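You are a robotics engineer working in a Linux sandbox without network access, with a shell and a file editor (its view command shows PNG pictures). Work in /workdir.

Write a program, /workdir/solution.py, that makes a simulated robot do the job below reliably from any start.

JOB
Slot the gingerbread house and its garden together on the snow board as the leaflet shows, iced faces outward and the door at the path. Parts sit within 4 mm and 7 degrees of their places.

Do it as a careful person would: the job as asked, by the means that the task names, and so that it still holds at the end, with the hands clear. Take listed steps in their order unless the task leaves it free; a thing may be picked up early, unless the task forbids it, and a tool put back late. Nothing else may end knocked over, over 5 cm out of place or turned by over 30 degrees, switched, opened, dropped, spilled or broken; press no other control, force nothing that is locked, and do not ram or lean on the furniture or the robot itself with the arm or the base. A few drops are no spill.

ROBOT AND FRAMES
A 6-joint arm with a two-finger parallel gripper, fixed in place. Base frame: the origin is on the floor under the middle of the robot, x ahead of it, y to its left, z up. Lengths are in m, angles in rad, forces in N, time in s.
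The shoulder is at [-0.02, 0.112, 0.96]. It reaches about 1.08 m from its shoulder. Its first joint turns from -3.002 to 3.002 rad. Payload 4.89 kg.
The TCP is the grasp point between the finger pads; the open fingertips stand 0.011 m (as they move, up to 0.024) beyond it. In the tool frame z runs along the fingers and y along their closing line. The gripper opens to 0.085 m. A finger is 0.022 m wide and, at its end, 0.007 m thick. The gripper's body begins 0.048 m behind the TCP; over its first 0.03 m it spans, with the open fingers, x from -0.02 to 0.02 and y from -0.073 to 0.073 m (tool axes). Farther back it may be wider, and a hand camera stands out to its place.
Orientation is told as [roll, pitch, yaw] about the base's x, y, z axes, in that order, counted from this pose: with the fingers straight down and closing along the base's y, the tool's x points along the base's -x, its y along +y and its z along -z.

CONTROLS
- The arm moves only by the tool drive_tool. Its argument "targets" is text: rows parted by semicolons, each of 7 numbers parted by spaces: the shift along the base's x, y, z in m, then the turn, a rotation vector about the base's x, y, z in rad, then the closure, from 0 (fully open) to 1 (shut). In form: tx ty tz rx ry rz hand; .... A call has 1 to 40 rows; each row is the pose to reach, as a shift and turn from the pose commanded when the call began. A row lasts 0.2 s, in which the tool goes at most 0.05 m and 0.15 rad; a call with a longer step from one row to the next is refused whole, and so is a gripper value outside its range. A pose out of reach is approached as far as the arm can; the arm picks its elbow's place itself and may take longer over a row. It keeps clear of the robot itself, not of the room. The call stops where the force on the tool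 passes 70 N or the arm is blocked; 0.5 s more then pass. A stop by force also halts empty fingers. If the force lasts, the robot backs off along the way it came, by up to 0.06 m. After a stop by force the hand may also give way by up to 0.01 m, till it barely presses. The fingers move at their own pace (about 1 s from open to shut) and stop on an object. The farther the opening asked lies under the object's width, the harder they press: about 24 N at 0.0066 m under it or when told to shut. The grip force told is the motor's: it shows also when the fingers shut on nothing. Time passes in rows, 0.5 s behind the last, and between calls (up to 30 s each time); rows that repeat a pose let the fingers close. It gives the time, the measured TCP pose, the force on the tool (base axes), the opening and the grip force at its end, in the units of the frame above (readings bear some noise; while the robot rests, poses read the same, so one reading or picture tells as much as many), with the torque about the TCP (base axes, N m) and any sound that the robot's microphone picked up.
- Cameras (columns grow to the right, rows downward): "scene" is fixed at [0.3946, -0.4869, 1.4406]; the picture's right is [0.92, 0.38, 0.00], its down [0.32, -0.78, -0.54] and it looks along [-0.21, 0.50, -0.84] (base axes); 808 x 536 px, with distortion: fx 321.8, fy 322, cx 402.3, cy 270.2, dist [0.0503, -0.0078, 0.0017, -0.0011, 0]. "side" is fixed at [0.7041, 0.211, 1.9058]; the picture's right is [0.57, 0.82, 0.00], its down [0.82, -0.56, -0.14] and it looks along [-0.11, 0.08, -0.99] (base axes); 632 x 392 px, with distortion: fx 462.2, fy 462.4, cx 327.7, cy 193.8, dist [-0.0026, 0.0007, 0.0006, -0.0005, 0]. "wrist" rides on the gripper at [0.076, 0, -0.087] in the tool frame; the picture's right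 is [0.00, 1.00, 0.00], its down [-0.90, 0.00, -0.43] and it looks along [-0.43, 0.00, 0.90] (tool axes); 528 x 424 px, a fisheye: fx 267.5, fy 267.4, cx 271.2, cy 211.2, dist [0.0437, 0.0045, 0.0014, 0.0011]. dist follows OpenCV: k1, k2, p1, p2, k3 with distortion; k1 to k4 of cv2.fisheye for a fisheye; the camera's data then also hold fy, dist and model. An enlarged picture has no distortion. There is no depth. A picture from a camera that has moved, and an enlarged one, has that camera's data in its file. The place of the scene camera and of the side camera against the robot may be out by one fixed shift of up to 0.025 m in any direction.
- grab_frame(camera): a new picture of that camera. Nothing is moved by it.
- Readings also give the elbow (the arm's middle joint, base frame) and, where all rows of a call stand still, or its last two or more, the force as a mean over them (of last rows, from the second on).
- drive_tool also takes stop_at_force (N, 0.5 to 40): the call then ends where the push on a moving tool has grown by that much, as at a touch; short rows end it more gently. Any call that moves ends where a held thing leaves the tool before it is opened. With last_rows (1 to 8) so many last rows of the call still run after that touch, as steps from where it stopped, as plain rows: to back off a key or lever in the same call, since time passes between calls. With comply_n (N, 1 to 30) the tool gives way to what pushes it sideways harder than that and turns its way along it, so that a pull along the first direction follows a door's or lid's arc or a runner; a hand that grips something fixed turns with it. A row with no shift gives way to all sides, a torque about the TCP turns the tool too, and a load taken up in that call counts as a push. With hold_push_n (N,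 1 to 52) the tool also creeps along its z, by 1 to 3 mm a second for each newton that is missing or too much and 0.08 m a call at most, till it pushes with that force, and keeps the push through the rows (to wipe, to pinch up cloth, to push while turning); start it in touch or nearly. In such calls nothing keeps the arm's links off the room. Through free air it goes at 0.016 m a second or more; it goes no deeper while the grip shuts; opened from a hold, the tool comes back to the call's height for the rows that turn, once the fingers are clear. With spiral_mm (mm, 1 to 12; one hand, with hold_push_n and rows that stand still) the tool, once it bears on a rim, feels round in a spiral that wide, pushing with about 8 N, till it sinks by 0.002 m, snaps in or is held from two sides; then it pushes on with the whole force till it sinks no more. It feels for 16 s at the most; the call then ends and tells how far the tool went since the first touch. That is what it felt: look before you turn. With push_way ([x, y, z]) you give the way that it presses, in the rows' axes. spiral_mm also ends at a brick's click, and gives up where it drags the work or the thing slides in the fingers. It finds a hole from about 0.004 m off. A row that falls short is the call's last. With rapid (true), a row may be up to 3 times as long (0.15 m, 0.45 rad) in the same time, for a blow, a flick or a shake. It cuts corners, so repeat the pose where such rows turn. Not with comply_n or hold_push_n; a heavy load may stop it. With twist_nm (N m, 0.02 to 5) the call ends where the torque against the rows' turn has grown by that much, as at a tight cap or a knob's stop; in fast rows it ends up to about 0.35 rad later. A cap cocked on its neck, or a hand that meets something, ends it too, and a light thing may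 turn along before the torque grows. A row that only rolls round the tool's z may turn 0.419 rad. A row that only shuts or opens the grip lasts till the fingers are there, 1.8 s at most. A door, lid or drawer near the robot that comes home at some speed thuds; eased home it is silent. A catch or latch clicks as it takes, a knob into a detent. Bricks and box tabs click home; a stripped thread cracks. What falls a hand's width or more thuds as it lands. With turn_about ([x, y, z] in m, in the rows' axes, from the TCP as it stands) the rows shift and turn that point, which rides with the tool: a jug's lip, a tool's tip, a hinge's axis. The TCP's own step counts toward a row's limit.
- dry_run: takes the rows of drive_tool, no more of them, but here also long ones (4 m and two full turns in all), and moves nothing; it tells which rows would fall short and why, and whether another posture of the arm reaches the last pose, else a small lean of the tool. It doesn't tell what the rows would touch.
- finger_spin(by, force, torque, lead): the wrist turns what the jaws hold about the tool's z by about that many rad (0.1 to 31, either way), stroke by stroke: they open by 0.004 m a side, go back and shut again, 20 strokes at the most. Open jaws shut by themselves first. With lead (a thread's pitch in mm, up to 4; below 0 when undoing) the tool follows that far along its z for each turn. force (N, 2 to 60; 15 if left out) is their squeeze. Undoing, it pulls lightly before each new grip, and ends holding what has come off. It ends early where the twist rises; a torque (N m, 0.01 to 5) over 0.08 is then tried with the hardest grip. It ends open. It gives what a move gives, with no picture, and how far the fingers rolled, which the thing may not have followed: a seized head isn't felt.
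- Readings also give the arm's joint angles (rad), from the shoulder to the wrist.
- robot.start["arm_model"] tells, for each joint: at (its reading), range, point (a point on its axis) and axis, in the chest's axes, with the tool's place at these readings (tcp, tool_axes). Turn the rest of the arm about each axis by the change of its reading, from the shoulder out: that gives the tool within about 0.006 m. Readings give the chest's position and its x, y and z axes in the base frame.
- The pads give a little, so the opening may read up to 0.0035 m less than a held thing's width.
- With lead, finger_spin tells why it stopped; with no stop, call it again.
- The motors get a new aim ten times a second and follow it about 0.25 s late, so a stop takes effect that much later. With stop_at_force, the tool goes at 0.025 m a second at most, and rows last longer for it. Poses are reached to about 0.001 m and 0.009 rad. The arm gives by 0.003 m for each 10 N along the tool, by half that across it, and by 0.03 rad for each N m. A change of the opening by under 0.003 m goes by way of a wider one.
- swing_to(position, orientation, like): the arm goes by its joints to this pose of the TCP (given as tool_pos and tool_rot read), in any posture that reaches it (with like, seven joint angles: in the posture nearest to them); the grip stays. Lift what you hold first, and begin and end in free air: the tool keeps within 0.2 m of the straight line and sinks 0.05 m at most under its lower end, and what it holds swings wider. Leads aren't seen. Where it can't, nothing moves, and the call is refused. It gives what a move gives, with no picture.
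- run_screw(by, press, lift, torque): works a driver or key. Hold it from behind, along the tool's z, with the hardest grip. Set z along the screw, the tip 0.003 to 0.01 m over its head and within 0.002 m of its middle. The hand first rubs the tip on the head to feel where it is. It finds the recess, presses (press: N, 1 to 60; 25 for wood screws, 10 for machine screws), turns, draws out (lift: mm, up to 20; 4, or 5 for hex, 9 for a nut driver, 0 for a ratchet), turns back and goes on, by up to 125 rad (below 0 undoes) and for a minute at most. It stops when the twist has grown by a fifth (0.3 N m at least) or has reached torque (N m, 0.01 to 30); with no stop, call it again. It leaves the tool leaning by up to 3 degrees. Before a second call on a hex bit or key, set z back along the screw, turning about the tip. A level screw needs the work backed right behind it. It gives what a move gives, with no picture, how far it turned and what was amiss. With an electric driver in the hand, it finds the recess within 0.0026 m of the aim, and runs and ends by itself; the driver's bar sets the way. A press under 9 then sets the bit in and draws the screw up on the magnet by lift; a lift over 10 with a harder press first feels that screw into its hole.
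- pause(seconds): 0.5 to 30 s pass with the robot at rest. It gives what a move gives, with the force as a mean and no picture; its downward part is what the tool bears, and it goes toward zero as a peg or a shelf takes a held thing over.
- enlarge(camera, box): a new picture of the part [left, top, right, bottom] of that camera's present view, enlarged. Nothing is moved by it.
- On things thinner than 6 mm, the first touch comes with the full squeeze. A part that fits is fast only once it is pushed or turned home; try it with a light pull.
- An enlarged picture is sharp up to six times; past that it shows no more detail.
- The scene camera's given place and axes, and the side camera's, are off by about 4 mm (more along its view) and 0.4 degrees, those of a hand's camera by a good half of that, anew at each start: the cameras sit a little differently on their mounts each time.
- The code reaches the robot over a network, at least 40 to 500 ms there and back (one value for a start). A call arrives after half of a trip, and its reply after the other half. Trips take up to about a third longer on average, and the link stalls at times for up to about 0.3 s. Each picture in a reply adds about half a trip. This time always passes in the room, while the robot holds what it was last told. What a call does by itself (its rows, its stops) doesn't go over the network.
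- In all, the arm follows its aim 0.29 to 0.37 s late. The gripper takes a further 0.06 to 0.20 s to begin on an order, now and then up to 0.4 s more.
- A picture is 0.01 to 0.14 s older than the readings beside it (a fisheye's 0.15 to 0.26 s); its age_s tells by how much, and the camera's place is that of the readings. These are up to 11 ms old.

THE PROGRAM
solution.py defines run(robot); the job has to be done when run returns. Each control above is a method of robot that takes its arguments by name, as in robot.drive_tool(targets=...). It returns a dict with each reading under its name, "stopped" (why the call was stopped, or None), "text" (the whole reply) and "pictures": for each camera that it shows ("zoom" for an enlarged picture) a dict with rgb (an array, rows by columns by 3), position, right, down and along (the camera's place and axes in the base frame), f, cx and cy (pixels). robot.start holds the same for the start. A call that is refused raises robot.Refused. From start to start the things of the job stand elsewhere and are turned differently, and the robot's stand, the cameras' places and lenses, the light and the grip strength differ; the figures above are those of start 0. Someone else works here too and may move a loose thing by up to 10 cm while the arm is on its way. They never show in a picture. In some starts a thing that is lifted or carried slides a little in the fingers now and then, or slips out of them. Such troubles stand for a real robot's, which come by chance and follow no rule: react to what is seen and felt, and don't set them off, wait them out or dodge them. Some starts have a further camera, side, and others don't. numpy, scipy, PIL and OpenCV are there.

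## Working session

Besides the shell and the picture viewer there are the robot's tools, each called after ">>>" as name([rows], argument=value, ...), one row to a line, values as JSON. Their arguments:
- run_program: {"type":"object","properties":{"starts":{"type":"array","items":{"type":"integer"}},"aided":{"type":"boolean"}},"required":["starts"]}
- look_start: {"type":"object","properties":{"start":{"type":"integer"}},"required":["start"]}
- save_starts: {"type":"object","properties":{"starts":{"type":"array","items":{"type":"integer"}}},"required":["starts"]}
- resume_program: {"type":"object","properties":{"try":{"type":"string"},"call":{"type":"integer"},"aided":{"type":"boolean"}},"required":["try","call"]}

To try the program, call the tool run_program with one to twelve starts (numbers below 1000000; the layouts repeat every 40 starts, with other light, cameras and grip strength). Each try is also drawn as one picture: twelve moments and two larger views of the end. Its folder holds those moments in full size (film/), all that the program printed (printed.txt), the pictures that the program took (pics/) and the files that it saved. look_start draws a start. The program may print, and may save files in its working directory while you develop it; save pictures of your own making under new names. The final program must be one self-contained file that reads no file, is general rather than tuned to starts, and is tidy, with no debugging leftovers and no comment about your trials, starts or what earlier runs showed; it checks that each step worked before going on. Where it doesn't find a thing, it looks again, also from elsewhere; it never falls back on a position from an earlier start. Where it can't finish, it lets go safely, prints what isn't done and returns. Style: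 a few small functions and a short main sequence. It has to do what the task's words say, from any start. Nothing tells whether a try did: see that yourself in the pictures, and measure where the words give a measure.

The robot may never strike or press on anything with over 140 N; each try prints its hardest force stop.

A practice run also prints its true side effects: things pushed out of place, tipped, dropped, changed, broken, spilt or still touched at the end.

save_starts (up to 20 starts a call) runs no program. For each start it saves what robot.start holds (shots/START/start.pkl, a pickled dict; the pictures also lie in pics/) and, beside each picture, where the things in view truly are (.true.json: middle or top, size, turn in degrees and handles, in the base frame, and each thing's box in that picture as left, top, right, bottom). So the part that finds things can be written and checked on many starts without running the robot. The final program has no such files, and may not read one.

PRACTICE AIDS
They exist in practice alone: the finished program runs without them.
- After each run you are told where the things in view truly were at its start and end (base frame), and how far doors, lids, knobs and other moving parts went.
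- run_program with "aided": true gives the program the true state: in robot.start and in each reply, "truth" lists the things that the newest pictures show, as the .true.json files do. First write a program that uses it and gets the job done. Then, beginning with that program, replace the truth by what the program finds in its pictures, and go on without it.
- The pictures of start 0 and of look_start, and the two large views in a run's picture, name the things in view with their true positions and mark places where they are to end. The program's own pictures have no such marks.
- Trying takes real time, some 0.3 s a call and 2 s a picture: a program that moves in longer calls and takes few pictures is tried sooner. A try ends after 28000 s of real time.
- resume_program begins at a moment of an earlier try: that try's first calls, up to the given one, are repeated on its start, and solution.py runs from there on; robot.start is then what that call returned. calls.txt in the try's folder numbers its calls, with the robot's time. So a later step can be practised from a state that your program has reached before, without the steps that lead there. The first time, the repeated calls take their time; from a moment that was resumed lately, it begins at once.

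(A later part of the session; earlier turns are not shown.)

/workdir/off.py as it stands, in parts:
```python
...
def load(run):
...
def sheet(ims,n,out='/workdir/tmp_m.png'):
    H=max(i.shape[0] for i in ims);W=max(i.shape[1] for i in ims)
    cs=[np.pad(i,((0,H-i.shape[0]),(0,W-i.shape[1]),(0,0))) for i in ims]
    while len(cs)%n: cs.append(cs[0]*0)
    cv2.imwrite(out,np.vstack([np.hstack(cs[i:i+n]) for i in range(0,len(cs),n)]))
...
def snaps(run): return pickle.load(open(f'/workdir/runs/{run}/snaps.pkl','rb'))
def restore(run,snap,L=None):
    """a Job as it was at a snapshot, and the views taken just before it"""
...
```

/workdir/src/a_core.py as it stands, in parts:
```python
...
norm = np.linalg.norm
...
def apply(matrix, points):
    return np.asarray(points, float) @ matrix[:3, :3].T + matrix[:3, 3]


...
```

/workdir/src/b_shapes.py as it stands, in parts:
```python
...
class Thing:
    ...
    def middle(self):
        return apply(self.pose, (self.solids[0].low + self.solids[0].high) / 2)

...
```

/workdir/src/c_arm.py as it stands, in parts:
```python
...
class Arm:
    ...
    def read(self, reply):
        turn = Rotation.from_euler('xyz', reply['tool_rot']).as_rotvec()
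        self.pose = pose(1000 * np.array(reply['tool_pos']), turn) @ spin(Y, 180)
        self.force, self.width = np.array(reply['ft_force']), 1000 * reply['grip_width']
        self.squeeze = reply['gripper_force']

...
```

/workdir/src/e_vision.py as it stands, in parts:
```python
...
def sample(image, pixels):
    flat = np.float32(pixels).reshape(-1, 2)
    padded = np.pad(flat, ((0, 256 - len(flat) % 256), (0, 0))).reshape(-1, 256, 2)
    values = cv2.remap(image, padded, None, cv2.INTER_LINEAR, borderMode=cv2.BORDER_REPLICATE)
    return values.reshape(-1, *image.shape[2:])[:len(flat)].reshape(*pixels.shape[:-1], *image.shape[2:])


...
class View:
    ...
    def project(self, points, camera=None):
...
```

View /workdir/runs/012_start3/film.png

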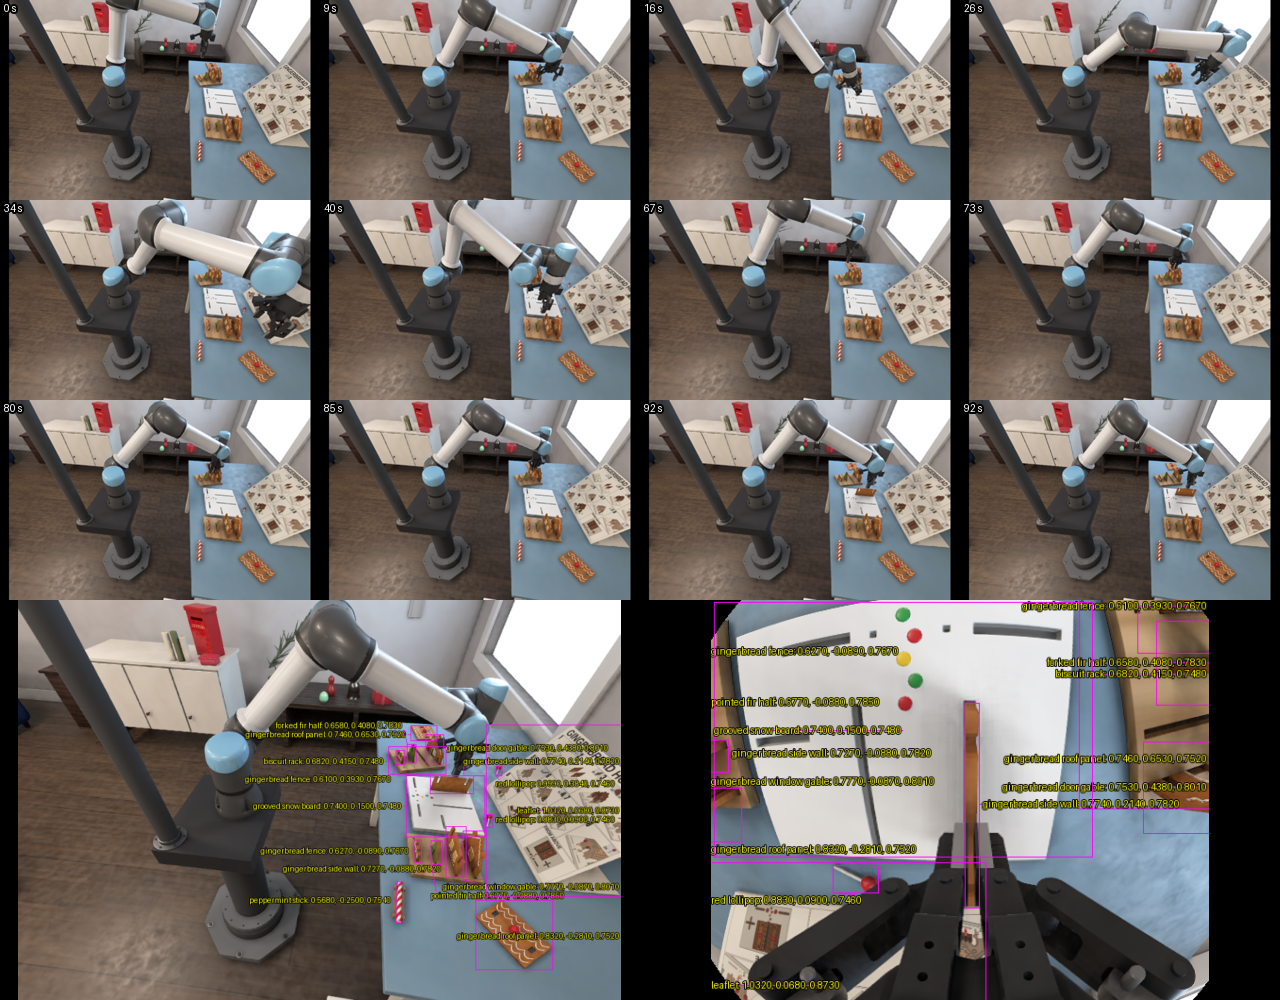

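```bash
cd /workdir; cut -c1-170 runs/012_start0/printed.txt | sed 's/the force on the tool changed.*//' | awk '/DONE door/{f=1} f' | head -42;  cut -c1-170 runs/012_start2/printed.txt | sed 's/the force on the tool changed.*//' | awk '/DONE door/{f=1} f' | head -40
```

```text
[112 t229] do DONE door gable cpu 1
[112 t229] direct roof [587.5 763.4 743.7] yaw 35.3: lean 12>33 cpu 0.9
[116 t243] check_place True moved [-1.65 -0.64 -0.79] [-0.   -0.02 -0.22] belief-true [-0.4 -0.1 -0.6] tilt 0
[120 t252] close_on True width 18.4 squeeze 13.7 force [0.2 0.6 2.5]
[126 t268] check_hold moved [-0.26  0.31  1.4 ] [-0.04 -0.41  0.02] w 18.4 sq 13.5 belief-true [ 0.3 -0.6  0.3] tilt 45
[132 t279] lower True at [-0.01 -0.98  9.17] [-0.2  -0.02 -0.09] dF [ 0.5 -1.5  0. ]
[133 t282] lower True at [0.63 0.22 0.89] [-0.2  -0.02 -0.09] dF [-0.8  1.8  1.1]
[135 t282] check_hold moved [-0.01 -0.11 -0.75] [-0.37  0.06 -0.14] w 18.4 sq 14.1 belief-true [-0.1 -0.6 -0.1] tilt 45
[135 t282] sits True [ 0.5  -0.03  0.17] [-0.59  0.03 -0.16] belief-true [-0.1 -0.6 -0.1] tilt 45
[138 t286] sits True [ 0.64 -0.17 -0.91] [0.02 0.15 0.02] belief-true [ 0.2 -1.2  0.1] tilt 45
[138 t286] do DONE roof cpu 3
[138 t286] direct roof [ 678.4 -166.2  743.5] yaw 32.4: lean 0>45 cpu 2.1
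[140 t295] check_place True moved [ 0.16  0.24 -0.53] [ 0.01 -0.05  0.09] belief-true [ 0.4 -0.9 -0.5] tilt 0
[144 t302] close_on True width 18.1 squeeze 13.7 force [-0.4  0.  -0.3]
[150 t318] check_hold moved [ 0.91 -0.72  2.84] [-0.79 -3.09 -0.12] w 18.1 sq 14.3 belief-true [-1.1 -0.4  2.6] tilt 45
[155 t327] lower True at [0.41 0.78 9.15] [0.12 0.01 0.03] dF [-0.8  0.  -0.1]
[156 t329] lower True at [-0.2   0.01  1.65] [ 0.19 -0.18  0.03] dF [ 0.4 -2.7  3.3]
[158 t329] check_hold moved [ 0.55 -0.04  0.49] [-0.21 -2.12 -0.08] w 18.1 sq 14.0 belief-true [-1.1 -0.8  1.9] tilt 45
[158 t329] sits False [ 0.14 -0.11  2.16] [-0.12 -2.31  0.04] belief-true [-1.1 -0.8  1.9] tilt 45
[161 t332] check_hold moved [ 0.05  0.01 -0.09] [ 0.22 -1.11  0.08] w 18.1 sq 14.0 belief-true [-0.8 -1.1  1.9] tilt 48
[165 t340] lower True at [ 0.59 -0.17  8.66] [ 0.29 -0.04  0.1 ] dF [-0.4 -0.1  0.8]
[166 t343] lower False at [0.17 0.17 3.49] [ 0.18 -0.45  0.08] dF [-1.4 -5.   7.8]
[168 t343] check_hold moved [ 0.13 -0.03 -0.09] [-0.09 -1.15 -0.1 ] w 19.0 sq 13.8 belief-true [-1.1 -0.6  2.6] tilt 47
[168 t343] sits False [ 0.15 -0.    3.24] [ 0.14 -1.6   0.04] belief-true [-1.1 -0.6  2.6] tilt 47
[171 t346] check_hold moved [-0.04  0.01 -0.04] [ 0.12  0.37 -0.05] w 18.5 sq 13.7 belief-true [-1.3 -1.4  2.3] tilt 49
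[174 t353] lower True at [ 0.91 -0.5   8.98] [ 0.3   0.14 -0.05] dF [-0.9  0.6 -0.1]
[175 t355] lower False at [ 0.43 -0.42  3.51] [ 0.07 -0.44  0.06] dF [ 1.7 -6.   7.6]
[177 t355] check_hold moved [ 0.1   0.03 -0.13] [ 0.1  -0.98 -0.1 ] w 18.6 sq 14.0 belief-true [-0.4 -0.7  2.5] tilt 47
[177 t355] sits False [0.27 0.65 3.23] [ 0.14 -1.4   0.05] belief-true [-0.4 -0.7  2.5] tilt 47
[180 t358] check_hold moved [-0.04  0.02 -0.05] [ 0.28  0.42 -0.08] w 18.2 sq 13.9 belief-true [-0.8 -1.4  2.3] tilt 49
[185 t368] lower True at [-0.14 -1.96  9.02] [-0.08  0.22  0.24] dF [-1.1  0.6 -1.2]
[186 t370] lower False at [-0.83  0.1   3.77] [ 0.04 -0.36  0.19] dF [ 1. -5.  6.]
[188 t370] check_hold moved [0.27 0.48 0.22] [ 0.56 -1.09 -0.47] w 18.8 sq 14.2 belief-true [-1.1 -1.4  2.7] tilt 48
[188 t370] sits False [-0.86 -0.93  3.87] [ 0.5  -1.5  -0.22] belief-true [-1.1 -1.4  2.7] tilt 48
[191 t373] check_hold moved [0.02 0.67 0.21] [0.07 0.1  0.06] w 18.8 sq 13.4 belief-true [ 0.2 -1.9  2.1] tilt 49
[194 t380] lower True at [-0.15  0.23  9.62] [ 0.04  0.21 -0.05] dF [-0.3  0.1  1.2]
[195 t382] drive_tool STOPPED stopped in row 8: 
[195 t382] lower False at [-0.83  0.92  4.87] [ 0.03 -0.27 -0.09] dF [0.7 0.3 0.7]
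[197 t382] check_hold moved [-0.2  -0.71 -0.29] [ 0.3   0.01 -0.1 ] w 18.3 sq 14.0 belief-true [-0.3 -0.8  2.1] tilt 49
[197 t382] sits False [ 0.34 -0.16  4.45] [ 0.26 -0.22 -0.11] belief-true [-0.3 -0.8  2.1] tilt 49
[200 t385] check_hold moved [0.09 0.61 0.26] [ 0.08 -0.04 -0.11] w 18.3 sq 13.7 belief-true [ 0.1 -2.1  2.9] tilt 50
[202 t391] lower True at [0.94 0.18 8.39] [-0.05  0.25 -0.08] dF [ 0.2 -0.2  0.8]
[126 t242] do DONE door gable cpu 1
[126 t242] direct roof [583.8 642.4 743.7] yaw 40.7: lean 0>45 cpu 1.7
[128 t247] check_place True moved [-0.11 -0.33 -0.6 ] [-0.03  0.03 -0.02] belief-true [-0.1  0.1 -0.4] tilt 0
[134 t257] close_on True width 18.3 squeeze 9.5 force [ 0.6 -0.3  0.4]
[137 t264] check_hold moved [ 0.21 -0.29  0.18] [-0.27 -0.01 -0.14] w 18.3 sq 8.8 belief-true [-0.6 -0.5  0.1] tilt 45
[143 t273] lower True at [-0.51  0.04  8.99] [0.11 0.17 0.02] dF [-1.2 -0.2 -0.4]
[144 t275] lower True at [-0.44 -0.56  0.43] [0.11 0.17 0.02] dF [ 1.1  0.2 -0.3]
[145 t275] check_hold moved [-0.63  0.14  1.51] [-0.09  1.13 -0.19] w 18.3 sq 8.7 belief-true [-0.7 -0.2  0.7] tilt 45
[145 t275] sits False [-1.09 -0.33  1.85] [ 0.01  1.3  -0.2 ] belief-true [-0.7 -0.2  0.7] tilt 45
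[147 t277] check_hold moved [-0.64 -0.43  0.8 ] [-1.    0.2  -1.07] w 18.3 sq 9.1 belief-true [ 0.4 -0.   2.4] tilt 44
[153 t286] lower True at [-0.33 -1.02  8.48] [ 0.03 -0.12 -0.1 ] dF [0.5 0.9 2.3]
[154 t289] lower True at [-1.18 -0.98  1.83] [ 0.11 -0.12 -0.18] dF [-0.1  1.3  2.4]
[155 t289] check_hold moved [-0.6  -0.58  0.34] [-2.02  1.7  -1.11] w 18.3 sq 8.7 belief-true [0.  0.5 3.3] tilt 45
[155 t289] sits False [-1.73 -1.46  2.05] [-1.92  1.51 -1.26] belief-true [0.  0.5 3.3] tilt 45
[157 t291] check_hold moved [ 1.67  0.67 -2.57] [ 1.26 -1.3   1.4 ] w 18.3 sq 9.2 belief-true [-0.5 -0.3  0. ] tilt 44
[163 t300] lower True at [-0.57 -0.53  8.81] [ 0.03  0.14 -0.02] dF [-1.2  0.3 -1.3]
[164 t302] lower True at [-0.64  0.67  0.67] [ 0.03  0.14 -0.02] dF [ 0.8 -0.2  0.3]
[165 t302] check_hold moved [-1.03 -0.14  1.95] [-0.57  1.22 -0.69] w 18.3 sq 9.2 belief-true [-0.7 -0.1  1.7] tilt 45
[165 t302] sits False [-1.68  1.55  2.65] [-0.59  1.31 -0.64] belief-true [-0.7 -0.1  1.7] tilt 45
[167 t304] check_hold moved [ 1.12  0.18 -1.96] [ 0.63 -1.21  0.74] w 18.3 sq 9.0 belief-true [-0.4 -0.7  0.2] tilt 44
[173 t313] lower True at [0.36 0.35 8.15] [ 0.03 -0.04  0.08] dF [ 1.4 -1.2  0. ]
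[174 t315] lower True at [-0.15 -0.17 -0.13] [-0.   -0.01  0.05] dF [-1.8  0.2  0.3]
[175 t315] check_hold moved [ 0.04 -0.06 -0.15] [-0.17  0.16  0.06] w 18.3 sq 8.8 belief-true [ 0.3 -1.2 -0.5] tilt 45
[175 t315] sits True [ 0.07 -1.37 -0.42] [-0.22  0.09  0.12] belief-true [ 0.3 -1.2 -0.5] tilt 45
[178 t319] sits True [-0.72 -0.94  1.09] [-1.4  -1.05 -0.7 ] belief-true [-0.4 -0.8  2.3] tilt 45
[178 t319] do DONE roof cpu 5
[178 t319] direct roof [ 700.7 -276.6  743.2] yaw -31.2: lean 0>45 cpu 2.5
[180 t328] check_place False moved [-8.84  2.81  0.01] [ 0.    0.   -0.21] belief-true [56.6 30.4 -0.3] tilt 0
[183 t335] lost roof
[183 t335] direct roof [ 637.4 -300.4  742.9] yaw -30.6: lean 0>45 cpu 3.1
[185 t341] check_place True moved [ 0.8   0.73 -0.26] [ 0.01  0.06 -0.07] belief-true [ 0.5 -0.2 -0.9] tilt 0
[188 t347] close_on True width 18.8 squeeze 8.3 force [ 0.4 -0.2 -0.3]
[191 t355] check_hold moved [-0.1   0.04  0.08] [0.04 0.03 0.02] w 18.8 sq 9.4 belief-true [ 0.4  1.3 -0.7] tilt 45
[197 t364] lower True at [1.54 0.28 8.25] [ 0.2   0.16 -0.02] dF [-1.6  0.3  0.6]
[198 t366] lower True at [ 0.14 -0.08 -0.23] [ 0.09  0.14 -0.02] dF [-0.1  0.   1.9]
[199 t366] check_hold moved [ 0.05 -0.07 -0.01] [0.09 0.06 0.08] w 18.8 sq 8.7 belief-true [ 0.9  1.  -0.5] tilt 45
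[199 t366] sits True [-0.03  0.03 -0.54] [0.18 0.2  0.09] belief-true [ 0.9  1.  -0.5] tilt 45
[202 t370] sits True [ 0.97 -0.05 -0.72] [0.12 0.22 0.02] belief-true [-0.1  1.4 -0.4] tilt 45
[202 t370] do DONE roof cpu 9
[202 t370] direct stick [559.5 -98.6 754.5] yaw -77.1: lean 0>0 cpu 0.0
```

```bash
cd /workdir; cat > t12.py <<'E'
exec(open('off.py').read())
from scipy.optimize import least_squares
ims=[]
for run in ('012_start0','012_start1','012_start2'):
    L=load(run)
    for sn in snaps(run):
        if sn['label']!='check_place': continue
        job,V=restore(run,sn,L); v=V[0]
        roof=min(job.things,key=lambda t:norm(t.middle()-apply(job.arm.pose,(0,0,60))))
        if roof.kind!='roof' or norm(roof.middle()-apply(job.arm.pose,(0,0,60)))>30: continue
        g=np.dstack(np.meshgrid(np.arange(-70,70,.2),np.arange(-52,52,.2),[7.3]))[:,:,[1,0,2]]
        P=apply(roof.pose,g); im=sample(v.rgb,v.project(P)); ok=sample(v.free,v.project(P))>.9
        b=im[:,:,2]*ok; out=[]
        for x0 in (-41,-25,15,31):
            pts=[]
            for y in np.arange(-59,60,1.):
                c=int(round((y+70)/.2)); xe=x0+12*abs(np.sin(np.pi*y/20.2)); r=int((xe+52)/.2)
                col=b[r-18:r+19,c]
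                if ok[r-18:r+19,c].all() and np.ptp(col)>60:
                    w=np.maximum(col-(col.max()+col.min())/2,0); pts.append((y,(r-18+np.sum(w*np.arange(37))/w.sum())*.2-52,(w>0).sum()*.2))
            pts=np.array(pts)
            if len(pts)>30:
                f=least_squares(lambda p:p[0]+p[1]*abs(np.sin(np.pi*(pts[:,0]-p[3])/p[2]))-pts[:,1],[x0,12,20.2,0],loss='soft_l1',f_scale=.2); out.append('%s rms %.2f w %.1f'%(f.x.round(2),np.std(f.fun),np.percentile(pts[:,2],15)))
        print(run,sn['call'],' | '.join(out)); ims.append(im[:,:,::-1].clip(0,255).astype(np.uint8))
sheet(ims[:4],2)
E
python t12.py
```

```text
012_start0 116 [-41.49  10.96  20.14  -0.02] rms 0.07 w 2.2 | [-25.42  10.99  20.16  -0.03] rms 0.10 w 2.2 | [14.97 10.93 20.17 -0.03] rms 0.07 w 2.0 | [31.09 10.95 20.18 -0.02] rms 0.05 w 2.0
012_start0 140 [-41.61  10.91  20.19  -0.4 ] rms 0.09 w 1.8 | [-25.45  10.89  20.19  -0.4 ] rms 0.10 w 1.8 | [15.04 10.82 20.19 -0.36] rms 0.10 w 1.8 | [31.17 10.82 20.19 -0.33] rms 0.10 w 2.0
012_start1 114 [-41.08  10.96  20.23   0.64] rms 0.08 w 1.8 | [-24.83  10.89  20.24   0.65] rms 0.10 w 2.0 | [15.84 10.89 20.25  0.66] rms 0.24 w 2.0 | [32.05 10.92 20.26  0.68] rms 0.13 w 2.2
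012_start1 137 [-40.92  10.88  20.19  -0.23] rms 0.09 w 1.6 | [-24.77  10.94  20.2   -0.22] rms 0.10 w 1.6 | [15.71 10.94 20.17 -0.21] rms 0.09 w 1.6 | [31.87 10.94 20.17 -0.18] rms 0.07 w 1.8
012_start2 128 [-40.88  10.88  20.15   0.26] rms 0.07 w 1.8 | [-24.74  10.85  20.16   0.28] rms 0.10 w 1.8 | [15.74 10.77 20.18  0.31] rms 0.06 w 1.6 | [31.9  10.77 20.18  0.34] rms 0.07 w 1.8
012_start2 180 
012_start2 185 [-41.35  10.83  20.21   0.1 ] rms 0.11 w 1.8 | [-25.16  10.78  20.21   0.1 ] rms 0.12 w 2.0 | [15.39 10.76 20.22  0.13] rms 0.17 w 2.0 | [31.54 10.7  20.24  0.17] rms 0.11 w 2.3
```

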